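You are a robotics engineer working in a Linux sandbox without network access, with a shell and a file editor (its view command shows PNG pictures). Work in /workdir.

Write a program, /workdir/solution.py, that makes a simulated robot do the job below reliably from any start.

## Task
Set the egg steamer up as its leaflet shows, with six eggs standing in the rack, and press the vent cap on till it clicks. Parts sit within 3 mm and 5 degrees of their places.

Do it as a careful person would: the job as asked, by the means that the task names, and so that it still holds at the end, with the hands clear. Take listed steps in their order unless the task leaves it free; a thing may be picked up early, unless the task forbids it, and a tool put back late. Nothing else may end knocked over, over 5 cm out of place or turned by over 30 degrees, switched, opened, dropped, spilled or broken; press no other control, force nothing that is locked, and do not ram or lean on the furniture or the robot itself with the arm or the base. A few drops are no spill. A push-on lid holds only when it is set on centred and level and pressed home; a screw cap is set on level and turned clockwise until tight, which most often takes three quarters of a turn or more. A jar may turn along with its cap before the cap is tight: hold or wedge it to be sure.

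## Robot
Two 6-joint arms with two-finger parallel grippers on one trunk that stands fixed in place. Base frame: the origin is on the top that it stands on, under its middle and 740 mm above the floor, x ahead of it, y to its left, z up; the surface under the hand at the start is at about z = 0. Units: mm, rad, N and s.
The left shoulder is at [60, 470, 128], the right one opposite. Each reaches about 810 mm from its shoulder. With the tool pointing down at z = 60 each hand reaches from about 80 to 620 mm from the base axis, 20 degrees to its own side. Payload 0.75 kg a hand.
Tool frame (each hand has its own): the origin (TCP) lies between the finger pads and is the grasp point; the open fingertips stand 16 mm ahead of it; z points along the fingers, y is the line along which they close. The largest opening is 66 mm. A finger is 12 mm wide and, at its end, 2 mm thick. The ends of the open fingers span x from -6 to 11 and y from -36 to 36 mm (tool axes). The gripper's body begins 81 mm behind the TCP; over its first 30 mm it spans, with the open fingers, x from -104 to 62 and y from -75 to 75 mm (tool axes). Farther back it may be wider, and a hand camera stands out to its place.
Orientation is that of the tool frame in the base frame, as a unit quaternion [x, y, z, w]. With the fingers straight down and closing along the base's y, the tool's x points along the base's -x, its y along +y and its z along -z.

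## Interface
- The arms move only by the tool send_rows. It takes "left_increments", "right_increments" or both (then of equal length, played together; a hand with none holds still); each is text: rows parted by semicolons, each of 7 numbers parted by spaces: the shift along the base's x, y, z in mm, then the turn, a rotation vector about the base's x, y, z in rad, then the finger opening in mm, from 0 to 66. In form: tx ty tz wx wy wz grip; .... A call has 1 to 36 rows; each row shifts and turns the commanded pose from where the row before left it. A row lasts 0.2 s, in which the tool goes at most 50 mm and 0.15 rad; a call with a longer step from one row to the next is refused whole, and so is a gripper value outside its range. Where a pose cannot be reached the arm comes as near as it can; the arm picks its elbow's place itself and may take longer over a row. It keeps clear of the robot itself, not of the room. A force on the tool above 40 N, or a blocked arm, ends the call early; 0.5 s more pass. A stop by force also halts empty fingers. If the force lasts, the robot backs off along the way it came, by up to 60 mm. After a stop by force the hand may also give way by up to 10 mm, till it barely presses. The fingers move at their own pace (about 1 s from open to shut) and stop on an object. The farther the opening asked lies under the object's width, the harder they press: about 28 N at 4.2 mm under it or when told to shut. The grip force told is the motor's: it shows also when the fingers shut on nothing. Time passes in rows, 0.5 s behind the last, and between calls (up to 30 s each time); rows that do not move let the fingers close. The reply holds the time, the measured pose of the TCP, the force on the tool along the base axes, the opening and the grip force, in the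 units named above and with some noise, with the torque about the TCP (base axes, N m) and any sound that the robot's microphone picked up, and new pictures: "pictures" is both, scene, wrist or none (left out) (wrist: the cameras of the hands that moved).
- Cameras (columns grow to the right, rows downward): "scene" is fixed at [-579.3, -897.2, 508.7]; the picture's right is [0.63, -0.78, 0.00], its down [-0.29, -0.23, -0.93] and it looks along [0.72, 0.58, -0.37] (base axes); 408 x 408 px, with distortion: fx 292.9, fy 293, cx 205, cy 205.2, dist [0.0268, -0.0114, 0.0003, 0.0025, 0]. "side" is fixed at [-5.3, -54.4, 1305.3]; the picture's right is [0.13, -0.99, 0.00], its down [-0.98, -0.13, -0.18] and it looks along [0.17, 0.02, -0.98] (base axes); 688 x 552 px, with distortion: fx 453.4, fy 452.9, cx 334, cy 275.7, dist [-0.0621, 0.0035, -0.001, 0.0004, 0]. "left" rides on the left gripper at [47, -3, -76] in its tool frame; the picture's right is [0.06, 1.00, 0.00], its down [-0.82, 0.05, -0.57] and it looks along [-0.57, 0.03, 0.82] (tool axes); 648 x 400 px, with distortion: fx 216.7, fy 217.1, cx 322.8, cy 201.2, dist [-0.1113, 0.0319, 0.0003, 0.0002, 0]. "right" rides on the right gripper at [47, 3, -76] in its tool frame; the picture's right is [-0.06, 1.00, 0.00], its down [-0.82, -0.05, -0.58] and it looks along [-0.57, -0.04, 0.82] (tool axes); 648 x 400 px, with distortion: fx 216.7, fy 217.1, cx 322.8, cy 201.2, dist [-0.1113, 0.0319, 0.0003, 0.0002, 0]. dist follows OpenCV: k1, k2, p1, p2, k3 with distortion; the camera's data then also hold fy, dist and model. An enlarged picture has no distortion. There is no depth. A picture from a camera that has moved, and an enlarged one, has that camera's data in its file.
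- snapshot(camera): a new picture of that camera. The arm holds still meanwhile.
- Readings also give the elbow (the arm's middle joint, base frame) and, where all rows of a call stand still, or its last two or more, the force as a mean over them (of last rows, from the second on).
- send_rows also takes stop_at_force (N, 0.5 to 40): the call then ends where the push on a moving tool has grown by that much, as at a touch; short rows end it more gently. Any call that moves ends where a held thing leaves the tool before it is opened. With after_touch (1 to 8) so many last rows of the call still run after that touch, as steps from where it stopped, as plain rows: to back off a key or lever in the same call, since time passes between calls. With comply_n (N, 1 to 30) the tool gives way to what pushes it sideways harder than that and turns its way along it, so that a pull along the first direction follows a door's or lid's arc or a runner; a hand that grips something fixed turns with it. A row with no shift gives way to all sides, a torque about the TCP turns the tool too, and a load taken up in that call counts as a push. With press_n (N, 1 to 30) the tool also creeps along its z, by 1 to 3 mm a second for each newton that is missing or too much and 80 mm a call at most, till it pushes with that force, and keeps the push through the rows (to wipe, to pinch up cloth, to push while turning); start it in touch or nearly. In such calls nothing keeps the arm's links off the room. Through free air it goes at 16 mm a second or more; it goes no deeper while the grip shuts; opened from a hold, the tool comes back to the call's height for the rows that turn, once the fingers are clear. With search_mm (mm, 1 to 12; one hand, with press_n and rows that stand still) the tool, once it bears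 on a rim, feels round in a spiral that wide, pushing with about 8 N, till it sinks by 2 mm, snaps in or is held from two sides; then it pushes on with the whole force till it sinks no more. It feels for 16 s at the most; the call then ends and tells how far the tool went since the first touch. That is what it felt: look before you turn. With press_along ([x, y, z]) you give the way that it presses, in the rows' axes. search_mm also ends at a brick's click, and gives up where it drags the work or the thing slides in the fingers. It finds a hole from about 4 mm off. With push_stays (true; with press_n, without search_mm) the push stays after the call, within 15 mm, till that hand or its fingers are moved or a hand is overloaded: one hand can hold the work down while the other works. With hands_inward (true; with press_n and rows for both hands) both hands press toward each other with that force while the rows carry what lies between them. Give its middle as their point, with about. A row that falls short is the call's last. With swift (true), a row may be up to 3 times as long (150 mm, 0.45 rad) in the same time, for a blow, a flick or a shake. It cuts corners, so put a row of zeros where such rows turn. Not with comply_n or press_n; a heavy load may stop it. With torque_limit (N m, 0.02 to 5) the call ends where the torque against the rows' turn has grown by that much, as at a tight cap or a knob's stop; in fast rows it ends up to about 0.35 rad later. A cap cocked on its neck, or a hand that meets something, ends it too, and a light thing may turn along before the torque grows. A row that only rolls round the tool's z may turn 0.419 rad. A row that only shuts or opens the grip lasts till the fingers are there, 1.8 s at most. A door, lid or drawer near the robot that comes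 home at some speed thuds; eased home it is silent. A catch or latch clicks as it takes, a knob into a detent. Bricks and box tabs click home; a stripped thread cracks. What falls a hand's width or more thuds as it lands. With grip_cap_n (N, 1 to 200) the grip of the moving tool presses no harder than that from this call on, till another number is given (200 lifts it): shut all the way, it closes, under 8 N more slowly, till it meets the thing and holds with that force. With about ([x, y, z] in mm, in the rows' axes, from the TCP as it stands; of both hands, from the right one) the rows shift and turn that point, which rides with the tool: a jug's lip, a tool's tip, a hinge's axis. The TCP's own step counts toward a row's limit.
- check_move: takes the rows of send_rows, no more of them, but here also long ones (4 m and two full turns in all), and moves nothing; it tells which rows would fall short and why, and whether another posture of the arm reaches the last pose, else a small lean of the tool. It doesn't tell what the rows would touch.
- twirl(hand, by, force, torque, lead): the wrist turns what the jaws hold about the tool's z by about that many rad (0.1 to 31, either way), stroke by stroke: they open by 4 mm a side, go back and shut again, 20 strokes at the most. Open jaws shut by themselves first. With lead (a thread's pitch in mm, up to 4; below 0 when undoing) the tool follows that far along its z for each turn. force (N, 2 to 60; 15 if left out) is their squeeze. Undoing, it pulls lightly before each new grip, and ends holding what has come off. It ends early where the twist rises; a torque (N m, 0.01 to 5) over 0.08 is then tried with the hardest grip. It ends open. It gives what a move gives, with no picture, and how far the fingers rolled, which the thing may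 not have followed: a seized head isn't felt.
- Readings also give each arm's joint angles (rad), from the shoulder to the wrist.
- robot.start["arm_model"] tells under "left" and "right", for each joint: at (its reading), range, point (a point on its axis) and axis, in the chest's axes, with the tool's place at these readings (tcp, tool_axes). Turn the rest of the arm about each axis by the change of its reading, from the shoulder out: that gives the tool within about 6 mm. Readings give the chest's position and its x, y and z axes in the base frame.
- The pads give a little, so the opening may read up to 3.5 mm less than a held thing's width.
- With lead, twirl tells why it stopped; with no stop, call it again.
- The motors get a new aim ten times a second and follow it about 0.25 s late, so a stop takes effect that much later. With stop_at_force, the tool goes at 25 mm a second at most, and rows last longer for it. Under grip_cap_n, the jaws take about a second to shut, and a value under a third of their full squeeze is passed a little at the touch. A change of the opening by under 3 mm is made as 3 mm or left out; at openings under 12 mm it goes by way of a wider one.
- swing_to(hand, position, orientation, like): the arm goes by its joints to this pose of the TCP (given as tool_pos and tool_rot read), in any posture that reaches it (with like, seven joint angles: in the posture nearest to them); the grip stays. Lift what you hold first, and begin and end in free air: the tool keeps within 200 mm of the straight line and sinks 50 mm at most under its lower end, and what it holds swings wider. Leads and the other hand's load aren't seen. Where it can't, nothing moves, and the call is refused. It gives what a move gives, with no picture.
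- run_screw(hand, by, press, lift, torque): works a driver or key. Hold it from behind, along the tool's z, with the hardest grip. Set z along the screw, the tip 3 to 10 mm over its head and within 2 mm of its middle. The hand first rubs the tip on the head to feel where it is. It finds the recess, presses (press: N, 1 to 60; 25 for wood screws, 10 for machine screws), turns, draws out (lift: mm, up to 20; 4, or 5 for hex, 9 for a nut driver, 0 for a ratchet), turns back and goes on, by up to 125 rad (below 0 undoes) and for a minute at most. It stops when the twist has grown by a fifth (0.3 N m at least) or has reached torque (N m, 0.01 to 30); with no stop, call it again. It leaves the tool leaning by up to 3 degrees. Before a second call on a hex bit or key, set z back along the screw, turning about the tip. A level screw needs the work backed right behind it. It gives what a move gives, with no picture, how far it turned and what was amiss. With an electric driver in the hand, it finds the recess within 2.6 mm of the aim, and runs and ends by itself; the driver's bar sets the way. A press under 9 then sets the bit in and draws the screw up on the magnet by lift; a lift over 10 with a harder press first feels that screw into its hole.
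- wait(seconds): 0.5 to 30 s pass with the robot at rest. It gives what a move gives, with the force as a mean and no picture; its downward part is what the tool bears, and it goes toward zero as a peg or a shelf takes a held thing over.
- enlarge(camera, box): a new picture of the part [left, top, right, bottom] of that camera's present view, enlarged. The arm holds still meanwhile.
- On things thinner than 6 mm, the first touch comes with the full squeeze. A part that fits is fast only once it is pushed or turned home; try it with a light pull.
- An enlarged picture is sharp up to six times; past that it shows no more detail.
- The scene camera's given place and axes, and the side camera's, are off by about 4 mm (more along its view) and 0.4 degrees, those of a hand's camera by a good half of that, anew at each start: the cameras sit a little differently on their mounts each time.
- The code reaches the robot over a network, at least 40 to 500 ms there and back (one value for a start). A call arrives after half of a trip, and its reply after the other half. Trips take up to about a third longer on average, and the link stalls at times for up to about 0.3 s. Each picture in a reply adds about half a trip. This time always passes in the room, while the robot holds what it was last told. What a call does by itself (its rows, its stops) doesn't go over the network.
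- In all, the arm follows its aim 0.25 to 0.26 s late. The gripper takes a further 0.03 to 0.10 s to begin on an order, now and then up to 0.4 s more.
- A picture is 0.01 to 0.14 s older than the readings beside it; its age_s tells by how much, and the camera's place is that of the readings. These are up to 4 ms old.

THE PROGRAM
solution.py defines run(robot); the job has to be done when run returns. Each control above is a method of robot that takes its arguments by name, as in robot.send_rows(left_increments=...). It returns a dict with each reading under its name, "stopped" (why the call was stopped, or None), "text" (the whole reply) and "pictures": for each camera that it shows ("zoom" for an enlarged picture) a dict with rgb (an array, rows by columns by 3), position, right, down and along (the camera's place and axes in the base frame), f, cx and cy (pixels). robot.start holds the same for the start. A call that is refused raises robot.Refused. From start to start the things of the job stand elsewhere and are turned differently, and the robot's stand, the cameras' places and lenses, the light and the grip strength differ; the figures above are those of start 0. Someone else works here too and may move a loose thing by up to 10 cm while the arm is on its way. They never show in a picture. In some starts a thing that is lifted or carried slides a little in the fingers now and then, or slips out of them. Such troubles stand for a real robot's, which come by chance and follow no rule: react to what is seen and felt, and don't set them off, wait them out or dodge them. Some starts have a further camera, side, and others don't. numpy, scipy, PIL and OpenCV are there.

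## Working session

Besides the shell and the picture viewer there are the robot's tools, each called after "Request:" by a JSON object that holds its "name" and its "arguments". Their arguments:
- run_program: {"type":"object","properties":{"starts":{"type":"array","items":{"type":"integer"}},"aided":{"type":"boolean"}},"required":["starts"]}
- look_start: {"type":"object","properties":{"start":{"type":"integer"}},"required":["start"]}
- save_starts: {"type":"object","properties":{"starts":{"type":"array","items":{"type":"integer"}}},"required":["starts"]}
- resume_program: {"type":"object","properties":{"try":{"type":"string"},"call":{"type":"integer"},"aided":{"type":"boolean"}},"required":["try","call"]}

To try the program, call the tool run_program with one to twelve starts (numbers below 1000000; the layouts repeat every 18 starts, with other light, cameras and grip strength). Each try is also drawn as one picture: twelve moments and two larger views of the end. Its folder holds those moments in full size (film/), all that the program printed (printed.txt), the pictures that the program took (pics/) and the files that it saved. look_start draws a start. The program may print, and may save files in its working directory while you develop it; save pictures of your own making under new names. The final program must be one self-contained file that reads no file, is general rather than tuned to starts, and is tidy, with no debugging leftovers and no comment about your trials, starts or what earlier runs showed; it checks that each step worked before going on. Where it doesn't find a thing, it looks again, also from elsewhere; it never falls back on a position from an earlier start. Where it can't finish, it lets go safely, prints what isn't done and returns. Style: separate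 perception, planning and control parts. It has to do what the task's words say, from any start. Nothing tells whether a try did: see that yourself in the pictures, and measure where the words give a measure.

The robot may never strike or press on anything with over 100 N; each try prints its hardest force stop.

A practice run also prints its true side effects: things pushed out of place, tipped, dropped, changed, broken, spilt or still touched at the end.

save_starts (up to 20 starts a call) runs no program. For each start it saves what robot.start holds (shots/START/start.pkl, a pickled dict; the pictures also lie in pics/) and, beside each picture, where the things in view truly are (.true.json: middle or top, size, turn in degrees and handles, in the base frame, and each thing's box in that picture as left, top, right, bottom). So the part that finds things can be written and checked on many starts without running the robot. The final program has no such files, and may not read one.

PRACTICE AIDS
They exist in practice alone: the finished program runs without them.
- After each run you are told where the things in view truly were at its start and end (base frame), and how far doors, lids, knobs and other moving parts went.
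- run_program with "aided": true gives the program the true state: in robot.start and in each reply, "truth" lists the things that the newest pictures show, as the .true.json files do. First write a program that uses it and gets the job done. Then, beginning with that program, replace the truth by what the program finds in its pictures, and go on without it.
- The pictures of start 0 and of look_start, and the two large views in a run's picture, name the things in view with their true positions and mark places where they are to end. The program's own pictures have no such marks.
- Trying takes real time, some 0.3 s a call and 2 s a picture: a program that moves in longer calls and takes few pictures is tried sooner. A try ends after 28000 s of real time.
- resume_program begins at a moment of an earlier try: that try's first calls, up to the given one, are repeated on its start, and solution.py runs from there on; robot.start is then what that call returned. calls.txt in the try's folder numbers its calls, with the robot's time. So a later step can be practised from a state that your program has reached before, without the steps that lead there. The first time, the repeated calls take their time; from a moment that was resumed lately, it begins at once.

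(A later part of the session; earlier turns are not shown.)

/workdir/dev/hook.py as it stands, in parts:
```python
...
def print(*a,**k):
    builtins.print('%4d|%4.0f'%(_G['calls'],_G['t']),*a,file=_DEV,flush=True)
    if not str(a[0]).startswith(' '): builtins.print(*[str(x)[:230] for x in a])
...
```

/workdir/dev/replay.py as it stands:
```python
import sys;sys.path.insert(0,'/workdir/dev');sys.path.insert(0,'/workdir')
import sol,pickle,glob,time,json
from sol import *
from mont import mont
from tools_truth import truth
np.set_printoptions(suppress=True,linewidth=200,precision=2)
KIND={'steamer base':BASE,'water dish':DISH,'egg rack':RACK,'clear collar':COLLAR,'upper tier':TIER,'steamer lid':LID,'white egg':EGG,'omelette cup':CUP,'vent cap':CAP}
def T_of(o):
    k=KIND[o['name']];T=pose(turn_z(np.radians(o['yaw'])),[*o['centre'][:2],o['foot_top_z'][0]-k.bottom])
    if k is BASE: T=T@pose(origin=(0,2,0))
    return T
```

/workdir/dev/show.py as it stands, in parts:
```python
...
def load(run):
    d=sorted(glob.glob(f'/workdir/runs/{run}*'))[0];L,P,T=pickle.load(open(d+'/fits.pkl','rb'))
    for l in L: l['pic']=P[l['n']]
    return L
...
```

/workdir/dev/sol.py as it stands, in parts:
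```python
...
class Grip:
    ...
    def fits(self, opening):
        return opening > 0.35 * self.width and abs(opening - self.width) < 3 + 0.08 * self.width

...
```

```bash
cd /workdir; cat src/25_world.py src/30_eyes.py
```

```text
# =============================================================================
# Perception: the estimate of the world
# =============================================================================

class Thing:
    """One part. `local` is its pose in the tool frame of its `holder` (an arm), in the
    frame of the `support` (a thing) on which it is seated, or else in the base frame."""

    def __init__(self, kind, slot):
        self.kind, self.slot = kind, slot
        self.local = self.holder = self.support = None

    def parent_pose(self):
        if self.holder:
            return self.holder.tool()
        return self.support.pose() if self.support else pose()

    def pose(self):
        return self.parent_pose() @ self.local

    def points(self):
        return apply(self.pose(), self.kind.skin)

    def as_gripped(self, edges):
        """An outline (n x 6) as it looks now: a soft part is flattened between the fingers."""
        if not (self.holder and self.kind.soft):
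            return edges
        across = self.local[1, :3]
        squeeze = 1 - (self.holder.opening + 0.7) / (2 * self.kind.radius)
        flatten = np.eye(3) - squeeze * np.outer(across, across)
        return np.c_[edges[:, :3] @ flatten, unit(edges[:, 3:] @ flatten)]


class ArmEstimate:
    """Where one arm's tool and camera truly are, given its joint readings.

    The errors are slices of the filter's state: offsets of the joints, their sag
    under gravity, the seat of the arm and of its camera, and a residue that is
    forgotten as the arm travels.
    """

    JOINTS, SAG, MOUNT, CAMERA, RESIDUE = (slice(0, 6), slice(6, 9), slice(9, 15),
                                           slice(15, 21), slice(21, 27))
    RESIDUE_SIGMA = np.array([0.5, 0.5, 0.5, 0.003, 0.003, 0.002])
    SIGMA = np.r_[[0.025] * 6, [0.012] * 3, [1.5] * 3, [0.004] * 3, [2.5] * 3, [0.004] * 3,
                  RESIDUE_SIGMA]

    def __init__(self, start, hand, errors, slot):
        self.linkage = Linkage(start, hand)
        self.errors, self.slot = errors, slot
        given = Picture(hand, start["pictures"][hand]).given
        self.camera_seat = inverse(self.linkage.start_tool) @ given
        self.q = self.linkage.solve(self.linkage.start_tool)
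        self.opening = start[hand + "_width"]

    @staticmethod
    def loads(q):
        """Rough gravity torque on the three pitch joints, as a 6 x 3 matrix."""
        upper, fore = np.sin(q[1]), np.sin(q[1] + q[2])
        hand = fore * np.cos(q[4]) + np.cos(q[1] + q[2]) * np.sin(q[4]) * np.cos(q[3])
        loads = np.zeros((6, 3))
        loads[1, 0], loads[2, 1], loads[4, 2] = upper + 0.7 * fore, fore + 0.3 * hand, hand
        return loads

    def _true_joints(self, q):
        return q + self.errors[self.JOINTS] + self.loads(q) @ self.errors[self.SAG]

    def _mount(self):
        shoulder = pose(origin=self.linkage.shoulder)
        return nudged(shoulder, self.errors[self.MOUNT]) @ inverse(shoulder)

    def tool(self, q=None):
        joints = self._true_joints(self.q if q is None else q)
        return nudged(self._mount() @ self.linkage.tool(joints), self.errors[self.RESIDUE])

    def camera(self, q=None):
        return self.tool(q) @ nudged(self.camera_seat, self.errors[self.CAMERA])

    def solve(self, tool):
        """The joint readings at which the tool truly has this pose, as far as the joints go."""
        joints = self.linkage.solve(inverse(self._mount()) @ nudged(tool, -self.errors[self.RESIDUE]))
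        q = joints
        for _ in range(2):
            q = q + joints - self._true_joints(q)
        return np.clip(q, *(self.linkage.limits + (0.04, -0.04)).T)

    def tool_slopes(self, point):
        """Twist of the tool, about a point, for a unit change of each error."""
        origin = self.tool()[:3, 3]
        joints = lever(origin, point) @ self.linkage.jacobian(self._true_joints(self.q))
        return np.c_[joints, joints @ self.loads(self.q), lever(self.linkage.shoulder, point),
                     np.zeros((6, 6)), lever(origin, point)]

    def camera_slopes(self, point):
        slopes = self.tool_slopes(point)
        slopes[:, self.CAMERA] = lever(self.camera()[:3, 3], point) @ in_parent_axes(self.tool())
        return slopes


class World:
    """Kalman filter over the errors of arms and fixed cameras and the poses of things."""

    MOST_THINGS = 24
    FIXED_CAMERA_SIGMA = np.array([5, 5, 8, 0.007, 0.007, 0.007])

    def __init__(self, start):
        arm_size = len(ArmEstimate.SIGMA)
        sigmas = np.r_[ArmEstimate.SIGMA, ArmEstimate.SIGMA, self.FIXED_CAMERA_SIGMA,
                       self.FIXED_CAMERA_SIGMA, np.ones(6 * self.MOST_THINGS)]
        self.errors, self.covariance = np.zeros(len(sigmas)), np.diag(sigmas ** 2)
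        self.arms = {}
        for number, hand in enumerate(("left", "right")):
            slot = slice(number * arm_size, (number + 1) * arm_size)
            self.arms[hand] = ArmEstimate(start, hand, self.errors[slot], slot)
        slots = [slice(i, i + 6) for i in range(2 * arm_size, len(sigmas), 6)]
        self.fixed_cameras = {"side": slots[0], "scene": slots[1]}
        self.free_slots = slots[2:]
        self.things = []

    # ---- bookkeeping

    def add(self, kind, frame, doubt):
        thing = Thing(kind, self.free_slots.pop())
        self.things.append(thing)
        self.restart(thing, frame, doubt)
        return thing

    def forget(self, thing):
        self.things.remove(thing)
        self.free_slots.append(thing.slot)

    def restart(self, thing, local, doubt, holder=None, support=None):
        """Give a thing a new pose that owes nothing to earlier pictures."""
        thing.local, thing.holder, thing.support = local, holder, support
        self.covariance[thing.slot], self.covariance[:, thing.slot] = 0, 0
        self.covariance[thing.slot, thing.slot] = doubt

    def loosen(self, thing, doubt):
        self.covariance[thing.slot, thing.slot] += doubt

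    def jostle(self):
        """Allow for the steamer, and the rack that lies loose in it, having been touched."""
        for thing in self.steamer():
            if thing.kind in (BASE, RACK):
                self.loosen(thing, spread(0.2, 0, 0, 0.0015))

    def all_of(self, kind):
        return [thing for thing in self.things if thing.kind is kind]

    def loose(self, kind):
        return [thing for thing in self.all_of(kind) if not thing.support]

    def seated(self, kind):
        return [thing for thing in self.all_of(kind) if thing.support]

    def steamer(self):
        """The base and all that is seated on it."""
        return self.all_of(BASE) + [thing for thing in self.things if thing.support]

    def held(self):
        return next((thing for thing in self.things if thing.holder), None)

    def arm_moved(self, hand, q):
        """Take a new joint reading; the arm's residue fades with the way it has gone."""
        arm = self.arms[hand]
        way = twist_between(arm.linkage.tool(arm.q), arm.linkage.tool(q))
        kept = np.exp(-(np.linalg.norm(way[:3]) + 200 * np.linalg.norm(way[3:])) / 200)
        part = slice(arm.slot.start + arm.RESIDUE.start, arm.slot.stop)
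        self.errors[part] *= kept
        self.covariance[part] *= kept
        self.covariance[:, part] *= kept
        self.covariance[part, part] += (1 - kept ** 2) * np.diag(arm.RESIDUE_SIGMA ** 2)
        arm.q = q

    # ---- what a camera sees

    def camera_pose(self, picture):
        if picture.camera in self.arms:
            return self.arms[picture.camera].camera()
        return nudged(picture.given, self.errors[self.fixed_cameras[picture.camera]])

    def behind_fingers(self, hand, points):
        """Which points the fingers hide from the hand's own camera."""
        arm = self.arms[hand]
        to_camera = inverse(arm.camera())
        seen = apply(to_camera, points)
        flat = seen[:, :2] / np.maximum(seen[:, 2:], 1)
        hidden = np.zeros(len(points), bool)
        for corners in finger_hulls(arm.opening):
            corners = apply(to_camera @ arm.tool(), corners)
            hull = cv2.convexHull(np.float32(corners[:, :2] / np.maximum(corners[:, 2:], 3)))[:, 0]
            sides = unit(np.roll(hull, -1, 0) - hull)
            outside = (flat[:, None] - hull) * np.c_[sides[:, 1], -sides[:, 0]]
            hidden |= outside.sum(2).max(1) < 0.025
        return hidden

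    def in_view(self, picture, points, bodies):
        """Which points of the first of some (kind, pose) bodies show in a picture."""
        camera = self.camera_pose(picture)
        shown = picture.shows(apply(inverse(camera), points))
        if picture.camera in self.arms:
            shown &= ~self.behind_fingers(picture.camera, points)
        steps = np.r_[np.arange(1.5, 30, 1.5), np.arange(30, 150, 2.5)]
        for other, (kind, frame) in enumerate(bodies):
            starts = apply(inverse(frame), points[shown])
            toward = apply(inverse(frame), camera[:3, 3]) - starts
            rays = starts[:, None] + steps[:, None] * unit(toward)[:, None]
            near = ((np.hypot(rays[..., 0], rays[..., 1]) < kind.radius)
                    & (rays[..., 2] > kind.bottom) & (rays[..., 2] < kind.top)
                    & (steps < np.linalg.norm(toward, axis=1)[:, None]))
            near[near] = kind.clearance(rays[near], opaque_only=True) < (0.2 if other else -0.6)
            shown[shown] = ~near.any(1)
        return shown

    def bodies_near(self, frame, reach, but=None):
        poses = [(thing.kind, thing.pose()) for thing in self.things if thing is not but]
        return [(kind, other) for kind, other in poses
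                if distance(other, frame) < reach + kind.radius]

    def visible_outline(self, picture, kind, frame, bodies):
        """The visible edges of a part, and their share of those that face the camera."""
        eye = apply(inverse(frame), self.camera_pose(picture)[:3, 3])
        edges = kind.outline(eye)
        shown = self.in_view(picture, apply(frame, edges[:, :3]), [(kind, frame)] + bodies)
        return edges[shown], shown.mean()

    # ---- measuring

    def _slopes(self, picture, point, thing=None):
        """Twist about `point` of a thing against the camera, for each entry of the state."""
        slopes = np.zeros((6, len(self.errors)))
        if picture.camera in self.arms:
            arm = self.arms[picture.camera]
            slopes[:, arm.slot] = -arm.camera_slopes(point)
        else:
            slopes[:, self.fixed_cameras[picture.camera]] = -lever(picture.given[:3, 3], point)
        while thing:
            slopes[:, thing.slot] = (lever(thing.pose()[:3, 3], point)
                                     @ in_parent_axes(thing.parent_pose()))
            if thing.holder:
                slopes[:, thing.holder.slot] += thing.holder.tool_slopes(point)
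            thing = thing.support
        return slopes

    def _update(self, slopes, weight, pull):
        cross = self.covariance @ slopes.T
        gain = cross @ np.linalg.inv(np.eye(6) + weight @ slopes @ cross)
        self.errors += gain @ pull
        self.covariance -= gain @ weight @ cross.T
        self.covariance = (self.covariance + self.covariance.T) / 2
        for thing in self.things:
            thing.local = nudged(thing.local, self.errors[thing.slot])
            self.errors[thing.slot] = 0

    def _fit(self, picture, outline_at, frame, slopes, doubt=0):
        prior = slopes @ self.covariance @ slopes.T + doubt + EdgeFitter.FLOOR
        return EdgeFitter(picture, self.camera_pose(picture)).fit(outline_at, frame, prior)

    def try_out(self, picture, kind, frame, doubt, thing=None):
        """Fit a part that is guessed to be at a pose, without taking the result in."""
        bodies = self.bodies_near(frame, kind.radius + 70, thing)

        def outline_at(at):
            edges, share = self.visible_outline(picture, kind, at, bodies)
            return thing.as_gripped(edges) if thing else edges, share

        return self._fit(picture, outline_at, frame, self._slopes(picture, frame[:3, 3], thing), doubt)

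    def measure(self, picture, thing, doubt=np.zeros((6, 6))):
        """Fit a known thing, allowing for a further doubt about its local pose."""
        axes = in_parent_axes(thing.parent_pose())
        return self.try_out(picture, thing.kind, thing.pose(), axes @ doubt @ axes.T, thing)

    def outline_of(self, picture, thing):
        """The visible edges of a known thing, and their share of those that face the camera."""
        frame = thing.pose()
        bodies = self.bodies_near(frame, thing.kind.radius + 70, thing)
        return self.visible_outline(picture, thing.kind, frame, bodies)

    def measure_together(self, picture, things, doubts):
        """Fit things as one rigid outline that moves with the first, once for each doubt.

        Such a fit is hard to mislead but not fine. There is none if too little shows.
        """
        frame, edges = things[0].pose(), []
        for thing in things:
            own, relative = self.outline_of(picture, thing)[0], inverse(frame) @ thing.pose()
            edges.append(np.c_[apply(relative, own[:, :3]), own[:, 3:] @ relative[:3, :3].T])
        edges = np.vstack(edges)
        slopes = self._slopes(picture, frame[:3, 3], things[0])
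        for doubt in doubts if len(edges) > 80 else ():
            fit = self._fit(picture, lambda at: (edges, 1.0), frame, slopes, doubt)
            yield fit.blunted(spread(1.0, 1.0, 0.005, 0.005))

    def accept(self, picture, thing, fit):
        self._update(self._slopes(picture, thing.pose()[:3, 3], thing), fit.weight, fit.pull)

    def sight_fingers(self, picture):
        """Learn how a hand camera sits from where its own fingertips show."""
        arm = self.arms[picture.camera]
        tool, edges = arm.tool(), finger_edges(arm.opening)
        slopes = self._slopes(picture, tool[:3, 3])
        slopes[:, arm.slot] += arm.tool_slopes(tool[:3, 3])
        fit = self._fit(picture, lambda at: (edges, 1.0), tool, slopes)
        if fit.score > 0.55:
            self._update(slopes, fit.weight, fit.pull)


# =============================================================================
# Perception: looking for parts and at them
# =============================================================================

class Eyes:
    """Takes pictures and keeps the estimate of the world up to date with them."""

    GOOD_SCORE = 0.45
    STANDING = spread(3, 0.5, 0.002, 0.04)      # doubt about a part that has just been found
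    STANDING_EGG = spread(3, 4, 0.01, 0.01)     # an egg may stand in a holder
    LYING_EGG = spread(3, 1.5, 0.2, 0.2)

    def __init__(self, robot, world):
        self.robot, self.world = robot, world
        self.clutter = Clutter()
        self.lenses = {name: Picture(name, data) for name, data in robot.start["pictures"].items()}
        self.let_downs = []     # (kind, pose) of parts that were not there on a closer look

    # ---- taking pictures

    def snapshot(self, camera):
        return Picture(camera, self.robot.snapshot(camera=camera)["pictures"][camera])

    def shoot(self, camera, points):
        """A picture of that part of a camera's view which holds the points."""
        lens = self.lenses[camera]
        local = apply(inverse(self.world.camera_pose(lens)), points)
        pixels = lens.project(local[local[:, 2] > 20])
        if len(pixels):
            low, high = np.clip([pixels.min(0) - 25, pixels.max(0) + 25], 0, lens.size)
            if (high - low).min() > 30 and ((high - low) / lens.size).max() < 0.8:
                reply = self.robot.enlarge(camera=camera, box=[int(v) for v in (*low, *high)])
                return Picture(camera, reply["pictures"]["zoom"])
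        return self.snapshot(camera)

    def overview(self):
        """Overlapping enlargements that cover the table, if there is a camera over it."""
        if "side" not in self.lenses:
            return []
        return [self.shoot("side", np.array([(x, y + dy, 0) for x in (30, 620) for dy in (-240, 240)]))
                for y in (-520, -170, 170, 520)]

    # ---- following known parts

    def update(self, picture, thing, doubt=None, gain=0.05, weakest=-1.0):
        """Measure a thing; it is let move by `doubt` if that raises the score by `gain`.

        Returns the fit, or None if the thing does not show where it should.
        """
        fit = self.world.measure(picture, thing)
        if doubt is not None and fit and fit.score < 0.88:
            wider = self.world.measure(picture, thing, doubt)
            needed = fit.score + min(gain, (1 - fit.score) / 2)
            if wider and wider.score > max(self.GOOD_SCORE, needed):
                self.world.loosen(thing, doubt)
                fit = wider
        if not fit or fit.score < self.GOOD_SCORE or fit.weakest < weakest:
            return None
        self.world.accept(picture, thing, fit)
        return fit

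    def confirm(self, picture, thing, first):
        """Whether a loose part is wholly there on a close look, which also refines its pose."""
        self.world.loosen(thing, spread(1, 0.1, 0.001, 0.01))
        weakest = (0.40 if first else 0.30) - 0.08 * self._let_downs_at(thing.kind, thing.pose())
        if self.update(picture, thing, spread(4, 2, 0.02, 0.05), weakest=weakest):
            return True
        self.let_downs.append((thing.kind, thing.pose()))
        return False

    def check_stance(self, picture, egg):
        """Tell anew, from close by, whether a loose egg stands or lies, and which way."""
        frame = egg.pose()
        upright = pose(origin=frame[:3, 3] + 4 * np.sin(lean(frame)) * UP)
        for _, _, found, doubt in self._best_stance(picture, EGG, upright, egg):
            if found[:3, 2] @ frame[:3, 2] < 0.995:
                self.world.restart(egg, found, doubt + spread(2, 0, 0, 0))

    def _let_downs_at(self, kind, frame):
        return sum(other is kind and distance(place, frame) < 15 for other, place in self.let_downs)

    def look(self, hand, things):
        """A picture of things from a hand's camera."""
        return self.shoot(hand, np.vstack([thing.points() for thing in things]))

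    def take_bearings(self, picture):
        """Place a hand's camera, however wrongly it is read, by the large parts."""
        self.world.sight_fingers(picture)
        large = [thing for thing in self.world.things if not thing.kind.round and not thing.holder]
        large.sort(key=lambda thing: -self.world.outline_of(picture, thing)[1])
        for fit in self.world.measure_together(picture, large, [0]) if large else ():
            if fit.score > 0.4:
                self.world.accept(picture, large[0], fit)
        for thing in large:
            if self.world.outline_of(picture, thing)[1] > 0.5:
                self.update(picture, thing)

    def follow_steamer(self, picture):
        """Measure the steamer as a whole and part by part. Returns False if it has gone."""
        stack, moved = self.world.steamer(), spread(6, 0, 0, 0.04)
        fits = self.world.measure_together(picture, stack, [0, moved])
        fit = next(fits, None)
        if fit and fit.score < 0.6:
            wider = next(fits)
            if wider.score > max(0.5, fit.score + 0.15):
                self.world.loosen(stack[0], moved)
                fit = wider
        if fit and fit.score < 0.33:
            return False
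        if fit:
            self.world.accept(picture, stack[0], fit)
        for thing in stack:
            shifts = spread(2, 0, 0, 0.015) if thing.kind in (BASE, RACK) else None
            if not thing.kind.round and self.world.outline_of(picture, thing)[1] > 0.17:
                self.update(picture, thing, shifts, gain=0.12)
        return True

    # ---- finding parts

    def discover(self, pictures, least_score, heights=(0.0,)):
        """Add the missing parts that show in the pictures, standing at one of the heights."""
        for kind in (TIER, BASE, RACK, LID, COLLAR, DISH, CUP, EGG, CAP):
            missing = kind.count - len(self.world.all_of(kind))
            found = self.sightings(pictures, kind, heights, missing + 3) if missing else []
            for score, picture, frame, doubt in found:
                score -= 0.1 * kind.round + 0.1 * self._let_downs_at(kind, frame)
                if score > least_score and missing and self._is_free(kind, frame):
                    self._anchor(picture, self.world.add(kind, frame, doubt))
                    missing -= 1
        self.discover_stand(pictures)
        for picture in pictures:
            self.clutter.add(Finder(picture, self.world.camera_pose(picture)), self.world.things)

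    def discover_stand(self, pictures):
        """Note where the egg stand is, as long as there are eggs to be carried past it."""
        if self.clutter.stand is None and self.world.loose(EGG):
            self.clutter.stand = next((frame for score, _, frame, _
                                       in self.sightings(pictures, EGG_STAND, [0.0], 2) if score > 0.55), None)

    def rediscover_steamer(self, pictures, least_score):
        """Find the steamer, with all that is on it, by its topmost rim. Returns whether it showed."""
        stack = self.world.steamer()
        top = max((thing for thing in stack if thing.kind in (BASE, COLLAR, TIER, LID)),
                  key=lambda thing: thing.pose()[2, 3])
        was = top.pose()
        self.world.things = [thing for thing in self.world.things if thing not in stack]
        found = self.sightings(pictures, top.kind, [was[2, 3]], 3)
        self.world.things += stack
        if not found or found[0][0] < least_score:
            return False
        _, picture, frame, doubt = found[0]
        yaw = wrapped(heading(frame) - heading(was), np.pi)
        motion = pose(turn_z(yaw), (*frame[:2, 3], 0)) @ pose(origin=(*-was[:2, 3], 0))
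        self.world.restart(stack[0], motion @ stack[0].local, doubt)
        self.update(picture, top)
        self.world.loosen(stack[0], doubt)
        return True

    def _anchor(self, picture, thing):
        """Tie a new thing to the camera that found it, whose errors it shares."""
        fit = self.world.measure(picture, thing)
        self.world.loosen(thing, spread(40, 0, 0, 0.3 * (not thing.kind.round)))
        if fit:
            self.world.accept(picture, thing, fit)

    def sightings(self, pictures, kind, heights, most):
        """(score, picture, pose, doubt) for the likeliest free places of a kind, best first."""
        places = []
        for picture, height in itertools.product(pictures, heights):
            finder = Finder(picture, self.world.camera_pose(picture))
            if finder.eye[2] > height + 120:
                places += [(match, picture, frame) for match, frame
                           in finder.places(kind, height - kind.bottom, most + kind.count)]
        found, tried = [], []
        for _, picture, frame in sorted(places, key=lambda place: -place[0]):
            new = all(np.linalg.norm((frame - other)[:3, 3]) > 15 for other in tried)
            if new and len(tried) < most and self._is_free(kind, frame):
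                tried.append(frame)
                sighting = self._best_stance(picture, kind, frame)
                if sighting and sighting[0][0] > 0.33 and (kind.round or picture.camera != "side"):
                    close = self.shoot(picture.camera, apply(frame, kind.skin))
                    sighting = self._best_stance(close, kind, frame)
                found += sighting
        return sorted(found, key=lambda sighting: -sighting[0])

    def _best_stance(self, picture, kind, frame, thing=None):
        """A list of the one sighting that fits best at a place, or an empty one."""
        stances = [(frame, self.STANDING_EGG if kind is EGG else self.STANDING, 0)]
        if kind is EGG:
            stances += [(pose(turn_z(yaw) @ turn_y(1.52), frame[:3, 3] - 4 * UP), self.LYING_EGG, 0.04)
                        for yaw in np.arange(6) * np.pi / 3]
        found = []
        for start, doubt, handicap in stances:
            fit = self.world.try_out(picture, kind, start, doubt, thing)
            if fit and fit.seen > 0.45:
                strain = fit.twist @ np.linalg.solve(doubt + spread(12, 6, 0.03, 0.05), fit.twist)
                score = (fit.score + fit.weakest) / 2 - handicap - 0.01 * strain
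                level = np.r_[fit.twist[:2], 0, fit.twist[3:] * (handicap > 0, handicap > 0, 1)]
                found.append((score, picture, nudged(start, level), doubt))
                if score > 0.8 and not handicap:
                    break
        return sorted(found, key=lambda sighting: -sighting[0])[:1]

    def _is_free(self, kind, frame):
        """Whether a part could stand at a pose without being where another one is."""
        for other in self.world.things:
            if kind is EGG_STAND and other.kind is EGG:
                continue
            middle = apply(inverse(other.pose()), frame[:3, 3])
            on_top = frame[2, 3] + kind.bottom > 20 and not other.kind.round
            outside = np.linalg.norm(np.maximum(np.abs(middle[:2]) - other.kind.half_size, 0))
            if outside < 0.3 * kind.half_size[1] and not on_top and not other.holder:
                return False
        return True
```

```bash
cd /workdir; cat src/50_control.py; ls runs/034_start16 runs/034_start16/film | head -40; sed -n '150,158p' runs/034_start16/calls.txt | cut -c1-1800; cat dev/show.py | head -40; cat dev/hist.py
```

```text
# =============================================================================
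# Control
# =============================================================================

class Mishap(Exception):
    """A step went wrong in a way that another try may mend."""


def joint_path(corners, steps):
    """Postures from each of some postures to the next, in so many steps."""
    return np.vstack([np.linspace(a, b, steps, endpoint=False)
                      for a, b in zip(corners, corners[1:])] + corners[-1:])


class Hand:
    """Moves one arm, making up for the sag and the friction of its joints.

    A joint stays put until its command has crossed a dead band, so each aim lies half
    that band beyond the goal. `command` is the pose that the robot is thought to hold.
    """

    SAG = (0.015, 0.0083, 0.005)            # of the pitch joints, per unit of their load
    SAG_AT_START = (0.011, 0.008, 0.0)      # less, as friction holds a sinking joint up
    STILL_ROWS = 3                          # rows in which the joints catch up
    RUN_UP = 9.0                            # height from which a pose is approached anew
    ROW = "%.1f %.1f %.1f %.3f %.3f %.3f %.1f"

    def __init__(self, robot, world, name):
        self.robot, self.world, self.name = robot, world, name
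        self.arm = world.arms[name]
        self.linkage = self.arm.linkage
        self.command = self.linkage.tool(self.arm.q - self.arm.loads(self.arm.q) @ self.SAG_AT_START)
        self.opening, self.push, self.clicked = 66.0, 0.0, False

    def _read(self, reply):
        reading = pose(Rotation.from_quat(reply[self.name + "_tool_rot"]).as_matrix(),
                       reply[self.name + "_tool_pos"])
        self.world.arm_moved(self.name, self.linkage.solve(reading))
        self.arm.opening = reply[self.name + "_width"]
        self.push = reply[self.name + "_contact_force"][2]
        self.clicked |= any(sound in str(reply.get("heard")) for sound in ("snap", "click"))
        return reading

    def _row(self, command):
        """The row that leads on to a command, in the whole steps that the robot takes."""
        step = twist_between(self.command, command)
        step = np.r_[step[:3].round(1), step[3:].round(3)]
        self.command = nudged(self.command, step)
        return self.ROW % (*step, self.opening)

    def _send(self, commands, **options):
        """Play one row for each commanded pose; a call that ends early is a mishap."""
        for first in range(0, len(commands), 36):
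            before = self.command
            options[self.name + "_increments"] = ";".join(map(self._row, commands[first:first + 36]))
            try:
                reply = self.robot.send_rows(**options)
            except self.robot.Refused as refusal:
                self.command = before
                raise Mishap("a move of the %s hand was refused: %s" % (self.name, refusal))
            reading = self._read(reply)
            if reply["stopped"] or "out of reach" in reply["text"] or "short by" in reply["text"]:
                self.command = reading
                raise Mishap("the %s hand was %s" % (self.name, reply["stopped"] or "out of reach"))

    def _aim(self, q, sense):
        """The joint commands that bring the joints to `q` if they turn in the given senses."""
        loads = self.arm.loads(q)
        band = 1e-3 * np.array([2.4, 2.3 + 9.2 * abs(loads[1, 0]), 6.3, 2.0, 2.6, 2.6])
        return q - loads @ self.SAG + sense * band

    def _paced(self, aims, pace):
        """Poses along a path of joint commands, easing in and out; pace in mm a row."""
        path = joint_path([self.linkage.solve(self.command)] + aims, 12)
        poses = [self.linkage.tool(q) for q in path]
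        steps = np.array([twist_between(a, b) for a, b in zip(poses, poses[1:])])
        sizes = np.maximum(np.linalg.norm(steps[:, :3], axis=1) / pace,
                           np.linalg.norm(steps[:, 3:], axis=1) / min(0.13, pace / 200))
        along = np.r_[0, np.cumsum(sizes + 1e-9)]
        speeds = np.r_[0.4, np.ones(int(np.ceil(max(0, along[-1] - 1.1)))), 0.55, 0.15,
                       np.zeros(self.STILL_ROWS)]
        marks = np.cumsum(speeds) / speeds.sum() * along[-1]
        return [self.linkage.tool(q)
                for q in np.transpose([np.interp(marks, along, joint) for joint in path.T])]

    def may_follow(self, tools, opening):
        """Whether the robot would go through true tool poses without shying from its own body."""
        corners = [self.linkage.solve(self.command)] + [self._aim(self.arm.solve(tool), 0) for tool in tools]
        poses = [self.linkage.tool(q) for q in joint_path(corners, 36 // len(tools))]
        rows = ";".join(self.ROW % (*twist_between(a, b), opening) for a, b in zip(poses, poses[1:]))
        try:
            return "body" not in self.robot.check_move(**{self.name + "_increments": rows})["text"]
        except self.robot.Refused:
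            return True

    def follow(self, tools, pace):
        """Go through true tool poses, and learn from where the arm comes to rest."""
        last, aims = self.arm.q, []
        for q in map(self.arm.solve, tools):
            moving = np.abs(q - last) > 0.001
            aims.append(self._aim(q, np.sign(q - last) * moving))
            last = np.where(moving, q, last)
        self._send(self._paced(aims, pace))
        miss, most = twist_between(self.arm.tool(q), self.arm.tool()), np.repeat([2.5, 0.012], 3)
        self.command = nudged(self.command, 0.4 * np.clip(miss, -most, most))
        if np.abs(miss / most).max() > 8:
            raise Mishap("the %s hand did not get where it was sent" % self.name)

    def straight(self, goal, pace=15.0):
        """Go to a true tool pose along a straight line."""
        start = self.arm.tool()
        way = twist_between(start, goal)
        shares = np.linspace(0, 1, 2 + int(np.linalg.norm(way[:3]) / 20))[1:]
        self.follow([nudged(start, share * way) for share in shares], pace)

    def settle(self, goal, across, up, tries, pace=15.0, point=(0, 0, 0)):
        """Come down to a pose, anew if need be, till `point` (tool frame) is close to its place."""
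        self.straight(goal, pace)
        for _ in range(tries - 1):
            miss = apply(self.arm.tool(), point) - apply(goal, point)
            if np.hypot(*miss[:2]) < across and abs(miss[2]) < up:
                break
            self.follow([shifted(goal, self.RUN_UP * UP), goal], pace)

    def drag(self, goal):
        """Slide what is held to a pose close by, pulling harder as long as it lags."""
        for _ in range(5):
            self.straight(goal, 3)
            if distance(self.arm.tool(), goal) < 0.4:
                break

    def bed_in(self, goal):
        """Sink slowly to a pose and move once round it, so that what is held finds its groove."""
        self.straight(goal, 4)
        angles = np.arange(7) * np.pi / 3
        self.follow([shifted(goal, turn_z(angle) @ (1.5, 0, 0)) for angle in angles] + [goal], 2.5)

    def set_fingers(self, opening, force=200):
        self.opening = opening
        self._send([self.command], grip_cap_n=force)

    def press(self, force):
        """Push down ever harder, up to a force, and ease off. Returns whether something clicked."""
        start, height = self.command, self.arm.tool()[2, 3]
        self.clicked = False
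        for depth in np.arange(4, 70, 4):
            self._send([shifted(start, (lag - depth) * UP) for lag in (2, 0, 0, 0, 0)])
            if self.clicked or self.push > force:
                break
        sunk = height - self.arm.tool()[2, 3]
        self._send([shifted(start, -way * UP) for way in np.linspace(depth, sunk, 6)]
                   + [shifted(start, -sunk * UP)] * self.STILL_ROWS)
        return self.clicked


runs/034_start16:
calls.txt
dev.txt
film
film.png
fits.pkl
moves.pkl
pics
printed.txt
solution.py

runs/034_start16/film:
00_0s.png
01_59s.png
02_109s.png
03_138s.png
04_199s.png
05_289s.png
06_412s.png
07_573s.png
08_798s.png
09_945s.png
10_1113s.png
11_1284s.png
150 342.4 s send_rows
151 344.6 s send_rows
152 346.9 s send_rows
153 347.1 s enlarge
154 356.4 s send_rows
155 358.8 s send_rows
156 361.6 s send_rows
157 366.7 s send_rows
158 366.9 s snapshot
"""show.py run n1 n2 ... : overlays of logged fits (red = fitted, blue = prior if -p)"""
import sys,os;sys.path.insert(0,'/workdir/dev')
from replay import *
KN={k.name:k for k in KIND.values()}
class Fake(World):
    def __init__(s,l):
        s.l=l;s.things=[]
        class A:
            opening=l['opening']
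            def camera(a): return l['camT']
            def tool(a): return l['tool']
        s.arms={l['cam']:A()} if l['tool'] is not None else {}
    def camera_pose(s,p): return s.l['camT']
def pic(l):
    d=dict(l['pic']);d['rgb']=cv2.imdecode(d['rgb'],1);return Picture(l['cam'],d)
def edges(l,p,T):
    return Fake(l).visible_outline(p,KN[l['kind']],T,[(KN[k],B) for k,B in l['bodies']])
def refit(l,p=None):
    p=p or pic(l);return EdgeFitter(p,l['camT']).fit(lambda at:edges(l,p,at),l['T0'],l['S']+EdgeFitter.FLOOR)
def draw(im,l,p,T,col,k=2):
    e,_=edges(l,p,T)
    for u in p.project(apply(inverse(l['camT'])@T,e[:,:3])): cv2.circle(im,tuple(int(v) for v in np.round(((u+.5)*k-.5)*16)),20,col,-1,cv2.LINE_AA,4)
def load(run):
    d=sorted(glob.glob(f'/workdir/runs/{run}*'))[0];L,P,T=pickle.load(open(d+'/fits.pkl','rb'))
    for l in L: l['pic']=P[l['n']]
    return L
if __name__=='__main__':
    L=load(sys.argv[1]);ims=[];lab=[]
    for n in [int(a) for a in sys.argv[2:] if a[0]!='-']:
        ls=[l for l in L if l['n']==n];p=pic(ls[0]);im=cv2.resize((255*(p.rgb/255)**.85).astype(np.uint8),None,fx=2,fy=2,interpolation=cv2.INTER_CUBIC);t='#%d '%n
        for l,c in zip(ls,[(255,0,0),(0,200,0),(255,0,255),(0,200,200)]*9):
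            if '-p' in sys.argv: draw(im,l,p,l['T0'],(0,0,255))
            if '-r' in sys.argv:
                f=refit(l,p);l['T']=f and nudged(l['T0'],f.twist);l['score']=f and f.score
            if l['T'] is not None:
                if '-n' not in sys.argv: draw(im,l,p,l['T'],c)
                t+='%s %.2f '%(l['kind'],l['score'])
        ims.append(im);lab.append(t)
    c=2 if len(ims)<=6 else 3
    W=int(os.environ.get('W',1400));mont(ims,'/workdir/tmp/m0.png',c,W//c,int(W//c*.62),labels=lab)
"""hist.py run name [from to]: changes of a part's truth (relative to the base, in the base's axes, when near it)"""
import sys,glob,pickle,numpy as np
d=sorted(glob.glob(f'/workdir/runs/{sys.argv[1]}*'))[0];L,P,T=pickle.load(open(d+'/fits.pkl','rb'))
a,b=(int(sys.argv[3]),int(sys.argv[4])) if len(sys.argv)>3 else (0,9999);last=None;out=[]
for c,t,tr in T:
    if a<=c<=b:
        s=sorted((*[round(v) for v in o['centre']],'y%.0f'%o['yaw'] if sys.argv[2] not in('egg','cup','cap') else '','t%s'%o['tilt']) for o in tr if o['name'].split()[-1]==sys.argv[2] and (sys.argv[2]!='egg' or 55<o['centre'][2]<66))
        if s and s!=last: out.append('#%d '%c+' '.join('(%d %d %d %s%s)'%x for x in s));last=s
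print(('\n' if sys.argv[2]=='egg' else '; ').join(out))
```

```bash
cd /workdir; ls runs/034_start16/pics | sed -n '95,125p'; python - <<'E'
import pickle,numpy as np
L,P,T=pickle.load(open('/workdir/runs/034_start16/fits.pkl','rb'))
for c,t,tr in T:
    if c in (143,153,158,159,160,188):
        print(c,t,[(o['name'],o['centre'],o['tilt']) for o in tr if o['name'] in('white egg','steamer base','egg rack')])
M=pickle.load(open('/workdir/runs/034_start16/moves.pkl','rb'))
for m in M:
    if 140<m['call']<160: print(m['call'],m['n'],m['pace'],np.round(m['err'],2),np.round(m['way'],1),m['F'])
E
grep -n "^ 154" runs/034_start16/dev.txt | cut -c1-600; W=1400 python dev/show.py 034_start16 158 160 -n
```

```text
122_zoom.json
122_zoom.png
125_zoom.json
125_zoom.png
129_zoom.json
129_zoom.png
132_zoom.json
132_zoom.png
134_zoom.json
134_zoom.png
140_zoom.json
140_zoom.png
144_zoom.json
144_zoom.png
147_zoom.json
147_zoom.png
150_zoom.json
150_zoom.png
157_zoom.json
157_zoom.png
160_zoom.json
160_zoom.png
162_zoom.json
162_zoom.png
168_left.json
168_left.png
173_zoom.json
173_zoom.png
175_zoom.json
175_zoom.png
178_zoom.json
143 328.2 [('steamer base', [263.0, -46.0, 26.0], 0), ('egg rack', [265.0, -45.0, 60.0], 0), ('white egg', [288.0, -107.0, 63.0], 0), ('white egg', [339.0, 399.0, 36.0], 0), ('white egg', [398.0, 399.0, 36.0], 0), ('white egg', [483.0, 368.0, 28.0], 0), ('white egg', [340.0, 341.0, 36.0], 0), ('white egg', [230.0, -101.0, 62.0], 2)]
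153 346.9 [('steamer base', [263.0, -46.0, 26.0], 0), ('egg rack', [265.0, -45.0, 60.0], 0), ('white egg', [288.0, -107.0, 63.0], 0), ('white egg', [338.0, 399.0, 36.0], 0), ('white egg', [397.0, 399.0, 36.0], 0), ('white egg', [483.0, 368.0, 28.0], 0), ('white egg', [339.0, 341.0, 50.0], 0), ('white egg', [230.0, -101.0, 62.0], 2)]
158 366.7 [('steamer base', [265.0, -77.0, 26.0], 0), ('egg rack', [266.0, -73.0, 60.0], 0), ('white egg', [293.0, -133.0, 63.0], 3), ('white egg', [338.0, 399.0, 36.0], 0), ('white egg', [397.0, 399.0, 36.0], 0), ('white egg', [483.0, 368.0, 28.0], 0), ('white egg', [260.0, 2.0, 69.0], 93), ('white egg', [236.0, -131.0, 62.0], 1)]
159 366.7 [('steamer base', [265.0, -77.0, 26.0], 0), ('egg rack', [266.0, -73.0, 60.0], 0), ('white egg', [293.0, -133.0, 63.0], 3), ('white egg', [338.0, 399.0, 36.0], 0), ('white egg', [397.0, 399.0, 36.0], 0), ('white egg', [483.0, 368.0, 28.0], 0), ('white egg', [260.0, 2.0, 69.0], 93), ('white egg', [236.0, -131.0, 62.0], 1)]
160 366.7 [('steamer base', [265.0, -77.0, 26.0], 0), ('egg rack', [266.0, -73.0, 60.0], 0), ('white egg', [293.0, -133.0, 63.0], 3), ('white egg', [338.0, 399.0, 36.0], 0), ('white egg', [397.0, 399.0, 36.0], 0), ('white egg', [483.0, 368.0, 28.0], 0), ('white egg', [260.0, 2.0, 69.0], 93), ('white egg', [236.0, -131.0, 62.0], 1)]
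188 430.5 [('steamer base', [265.0, -77.0, 26.0], 0), ('egg rack', [266.0, -73.0, 60.0], 0), ('white egg', [293.0, -133.0, 63.0], 3), ('white egg', [315.0, 123.0, 28.0], 0), ('white egg', [395.0, 400.0, 36.0], 0), ('white egg', [483.0, 368.0, 28.0], 0), ('white egg', [275.0, -7.0, 68.0], 88), ('white egg', [236.0, -131.0, 62.0], 1)]
141 3 12 [-0.03  0.26  4.83 -0.    0.    0.01] [ 0.  0. 45.  0.  0.  0.] [-1.0, 2.2, -4.6]
142 7 44 [ 0.99 -0.22 -2.52 -0.    0.   -0.01] [-20.5  67.2  64.1  -0.3   0.4   2.5] [-0.2, -2.0, -2.9]
144 7 44 [ 1.38 -0.64  2.05 -0.   -0.01 -0.  ] [ 76.  377.2 -46.7  -0.   -0.    0.4] [1.6, -0.6, 3.3]
147 3 20 [ 0.29 -0.46  0.23 -0.   -0.   -0.  ] [ -0.7  -1.2 -44.5   0.    0.    0. ] [0.7, -1.2, 4.6]
149 3 15.0 [-0.   -0.24  2.24 -0.    0.   -0.  ] [ -0.4   0.4 -45.    0.    0.    0. ] [2.1, -0.6, 3.8]
150 2 15.0 [-0.9   0.19  0.89 -0.   -0.   -0.  ] [ 0.   0.2 -2.2  0.  -0.   0. ] [1.1, 0.0, 3.9]
152 1 10 [-0.12  0.36 -1.11  0.    0.   -0.  ] [ 0.  0. 15.  0.  0.  0.] [0.2, 0.3, -7.2]
156 3 12 [ 6.500e-01 -2.550e+00  1.412e+01 -3.000e-02 -1.000e-02  1.000e-02] [ 0.  0. 45.  0.  0.  0.] [-3.2, 10.6, -4.6]
157 7 44 [-0.18 -0.12 15.54 -0.   -0.02  0.  ] [-5.8 31.1 91.5  0.   0.1  2. ] [-5.9, 14.0, -8.9]
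351: 154| 356    REPLY stopped in row 35 (left hand): the held thing left the tool; the commanded pose is now the measured one {'stopped in row 35 (left hand)': 'the held thing left the tool; the commanded pose is now the measured one'} [-2.7, 7.7, -1.7] [0.1, -0.1, -0.4]
352: 154| 356 Trying again, as the left hand was stopped in row 35 (left hand): the held thing left the tool; the commanded pose is now the measured one.
```

View /workdir/tmp/m0.png

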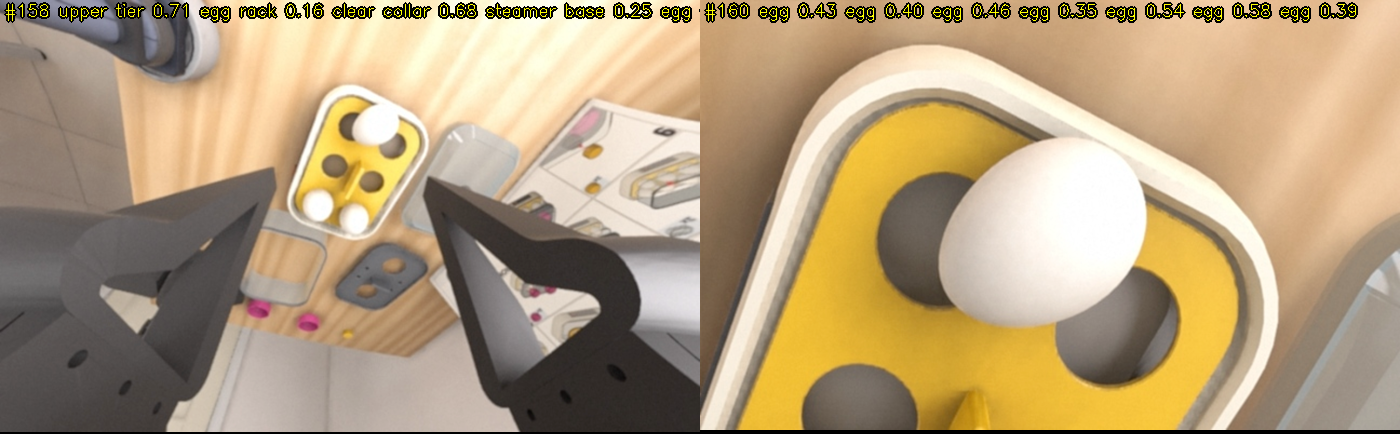

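```bash
cd /workdir; W=150 dev/lg 034_start16 200 474 "PLAN|LOW|Trying|OFF|SLIDE|ADJUST|SEATED|sighting|held wide|misfit|drag" | grep -v "base 0\.[0-3]" | head -90; python dev/hist.py 034_start16 egg 280 600 | cut -c1-200 | tail -22
```

```text
 208 sighting #208 base 0.44 [277 -74 0] lean 0 | err [13.5 2.7 -0.7] lean 0 tt 0 ye -0.2
 250 sighting #250 base 0.46 [276 -74 0] lean 0 | err [12.6 2.5 -0.8] lean 0 tt 0 ye -0.2
 250 PLAN egg [244 -129 60] right cost 5.6 tilt 0.00 
 265 LOW egg 0.1s len 59 stand 98 98 98 96 90 80 80
 274 misfit egg [0.6 0] [-0.1 0.6 2.5]
 278 SEATED egg [-0.3 0 1.4] [0.3 1.7] lean 0.7 yaw 0.0
 278 ADJUST rack [1.4 1.2 43.4]
 286 drag calls 3 wanted [0.2 -1.3 0] miss [0.2 0 1.1]
 290 SEATED rack [0 -0.7 0.2] [0.8 0.6] lean 0.3 yaw -0.1
 290 PLAN egg [325 125 26] right cost 14.1 tilt 0.40 
 299 LOW egg 0.1s len 203 stand 16 16 18 40 55 60 60 60 60 60 68 75 81
 301 #301 right egg held wide sc 0.83 wk 0.73 seen 0.76 [0.4 -0.1 -0.5] [0.2 5.3 0]
 303 #303 right egg held wide sc 0.79 wk 0.72 seen 0.63 [0.6 -0.1 -0.5] [0.1 6.2 0]
 305 #305 right egg held wide sc 0.91 wk 0.83 seen 0.48 [1.4 -0.1 -0.6] [0.1 3.1 0]
 305 misfit egg [0.4 0.5] [-0.4 0.1 2.8]
 309 SEATED egg [-0.1 0.3 0.9] [0.3 1.1] lean 0.7 yaw 0.0
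 309 ADJUST rack [-2.8 -0.3 43.3]
 319 drag calls 5 wanted [-0.2 2.6 0] miss [0.2 -1 -0.2]
 323 SEATED rack [-1.3 -0.4 0] [1.4 0.3] lean 0.2 yaw -0.0
 323 PLAN egg [407 401 31] left cost 6.4 tilt 0.00 
 333 LOW egg 0.2s len 452 stand 30 30 30 30 30 30 30 20 16 16 16 16 16 16 16 16 16 16 41 56 60 60 60
 336 #336 left egg held wide sc 0.86 wk 0.78 seen 0.67 [-0.1 0.2 0] [1.6 0.7 0]
 338 #338 left egg held wide sc 0.81 wk 0.68 seen 0.68 [0 -0.1 -0.3] [1.6 0.6 0]
 343 misfit egg [1.1 0.5] [-1.1 -0.2 2.7]
 345 #345 left egg held wide sc 0.88 wk 0.74 seen 0.67 [0 0 -0.2] [1.4 0.4 0]
 350 misfit egg [0.8 -0.9] [-0.5 0.6 1.5]
 356 SEATED egg [0 0.2 2.3] [0.2 2.8] lean 1.2 yaw 0.0
 356 ADJUST rack [-3.4 -2.2 43.3]
 364 drag calls 2 wanted [-2 3.5 0] miss [0 0.1 0.2]
 368 SEATED rack [0.2 -0.2 0.1] [0.4 0.9] lean 0.5 yaw -0.1
 371 sighting #371 egg 0.50 [573 135 22] lean 107 | err [91.6 -230.4 -7.2] lean 107 tt 0 ye 0.0
 371 sighting #370 egg 0.33 [564 -237 22] lean 91 | err [267.8 -99 -41.6] lean 91 tt 2 ye 0.0
 371 sighting #370 egg 0.33 [528 -231 58] lean 0 | err [232.7 -95.4 -2.2] lean 0 tt 2 ye 0.0
 371 sighting #370 egg 0.32 [-13 103 22] lean 89 | err [-251.8 117.5 -41.5] lean 89 tt 1 ye 0.0
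 380 sighting #377 egg 0.81 [307 -17 54] lean 97 | err [8 0.7 -9] lean 97 tt 85 ye 0.0
 380 sighting #379 egg 0.32 [629 116 26] lean 0 | err [146 -251.6 0] lean 0 tt 0 ye 0.0
 380 PLAN egg [307 -78 63] right cost 7.9 tilt 0.07 
 392 LOW egg 0.1s len 82 stand 81 86 86 87 87 86 78 72
 399 misfit egg [0.6 0.3] [0.2 -0.6 2.6]
 403 SEATED egg [0.1 0.2 0.6] [0.2 0.7] lean 0.3 yaw 0.0
 403 ADJUST rack [2.9 2.8 43.2]
 416 drag calls 5 wanted [2.9 -3.2 0] miss [0.4 0 0]
 420 SEATED rack [-0.3 -0.8 0.2] [0.9 0.4] lean 0.1 yaw -0.1
 420 PLAN egg [491 369 27] left cost 18.6 tilt 0.40 
 430 LOW egg 0.2s len 529 stand 69 69 49 43 43 43 43 43 38 16 16 16 16 16 20 25 25 25 27 47 60 77 86 86 84 74 58
 440 misfit egg [0.8 0.3] [-0.5 -0.5 2.7]
 444 SEATED egg [-0.1 0.2 1.2] [0.2 1.7] lean 1.2 yaw 0.0
 444 Trying again, as no way was found to take the egg.
 451 sighting #448 egg 0.53 [311 -19 55] lean 112 | err [13.9 -1.8 -8.9] lean 112 tt 87 ye 0.0
 451 sighting #449 egg 0.41 [650 -181 55] lean 81 | err [355.8 -42.4 -7.6] lean 81 tt 1 ye 0.0
 451 sighting #450 egg 0.38 [695 -207 22] lean 89 | err [397.4 -72.6 -41.4] lean 89 tt 1 ye 0.0
 459 sighting #457 egg 0.79 [307 -17 55] lean 77 | err [8.9 1 -7.4] lean 77 tt 87 ye 0.0
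 459 sighting #458 egg 0.32 [628 -101 26] lean 0 | err [331.5 -22.5 -35] lean 0 tt 3 ye 0.0
 459 Trying again, as no way was found to take the egg.
 465 sighting #463 egg 0.58 [310 -18 55] lean 85 | err [12.4 -1 -7.8] lean 85 tt 87 ye 0.0
 465 sighting #465 egg 0.41 [691 -210 22] lean 84 | err [396.2 -70.6 -41.2] lean 84 tt 1 ye 0.0
 465 sighting #464 egg 0.41 [647 -179 55] lean 83 | err [352.6 -39.7 -7.7] lean 83 tt 1 ye 0.0
 473 sighting #471 egg 0.77 [307 -17 55] lean 73 | err [8.9 1 -7.3] lean 73 tt 87 ye 0.0
 473 Trying again, as no way was found to take the egg.
#281 (237 -74 63 t1) (293 -135 63 t3)
#290 (239 -76 63 t1) (296 -136 63 t3)
#305 (239 -76 63 t1) (296 -136 63 t3) (297 -77 64 t1)
#309 (239 -79 63 t1) (295 -139 63 t3) (296 -80 63 t2)
#323 (239 -77 63 t1) (295 -137 63 t2) (297 -79 63 t2)
#336 (240 -80 63 t1) (296 -140 63 t2) (298 -82 63 t2)
#338 (240 -80 63 t1) (296 -141 63 t2) (298 -82 63 t2)
#343 (239 -80 63 t1) (241 -22 64 t1) (296 -140 63 t2) (297 -81 63 t2) (297 -26 63 t73)
#345 (239 -80 63 t1) (296 -140 63 t2) (296 -25 63 t73) (297 -81 63 t2)
#350 (239 -80 63 t1) (240 -21 63 t0) (296 -140 63 t2) (297 -81 63 t2) (297 -24 63 t82)
#354 (241 -79 63 t1) (242 -20 63 t1) (298 -139 63 t2) (299 -80 63 t2) (299 -23 63 t85)
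#368 (239 -76 63 t1) (240 -17 63 t1) (295 -136 63 t2) (297 -77 63 t2) (297 -19 63 t85)
#392 (236 -72 63 t0) (238 -13 63 t1) (291 -134 63 t1) (295 -17 63 t85)
#399 (233 -131 65 t4) (236 -73 63 t0) (238 -14 63 t1) (291 -134 63 t1) (295 -18 63 t85)
#403 (233 -132 63 t4) (236 -73 63 t0) (238 -14 63 t1) (291 -134 63 t1) (295 -18 63 t85)
#420 (238 -136 63 t4) (239 -76 63 t0) (240 -18 63 t1) (296 -137 63 t1) (297 -20 63 t85)
#440 (237 -135 63 t3) (239 -75 63 t0) (240 -17 63 t1) (296 -135 63 t1) (297 -77 64 t3) (297 -19 63 t85)
#444 (237 -135 63 t3) (239 -76 63 t0) (240 -17 63 t1) (296 -137 63 t1) (296 -19 63 t87) (297 -78 63 t3)
```

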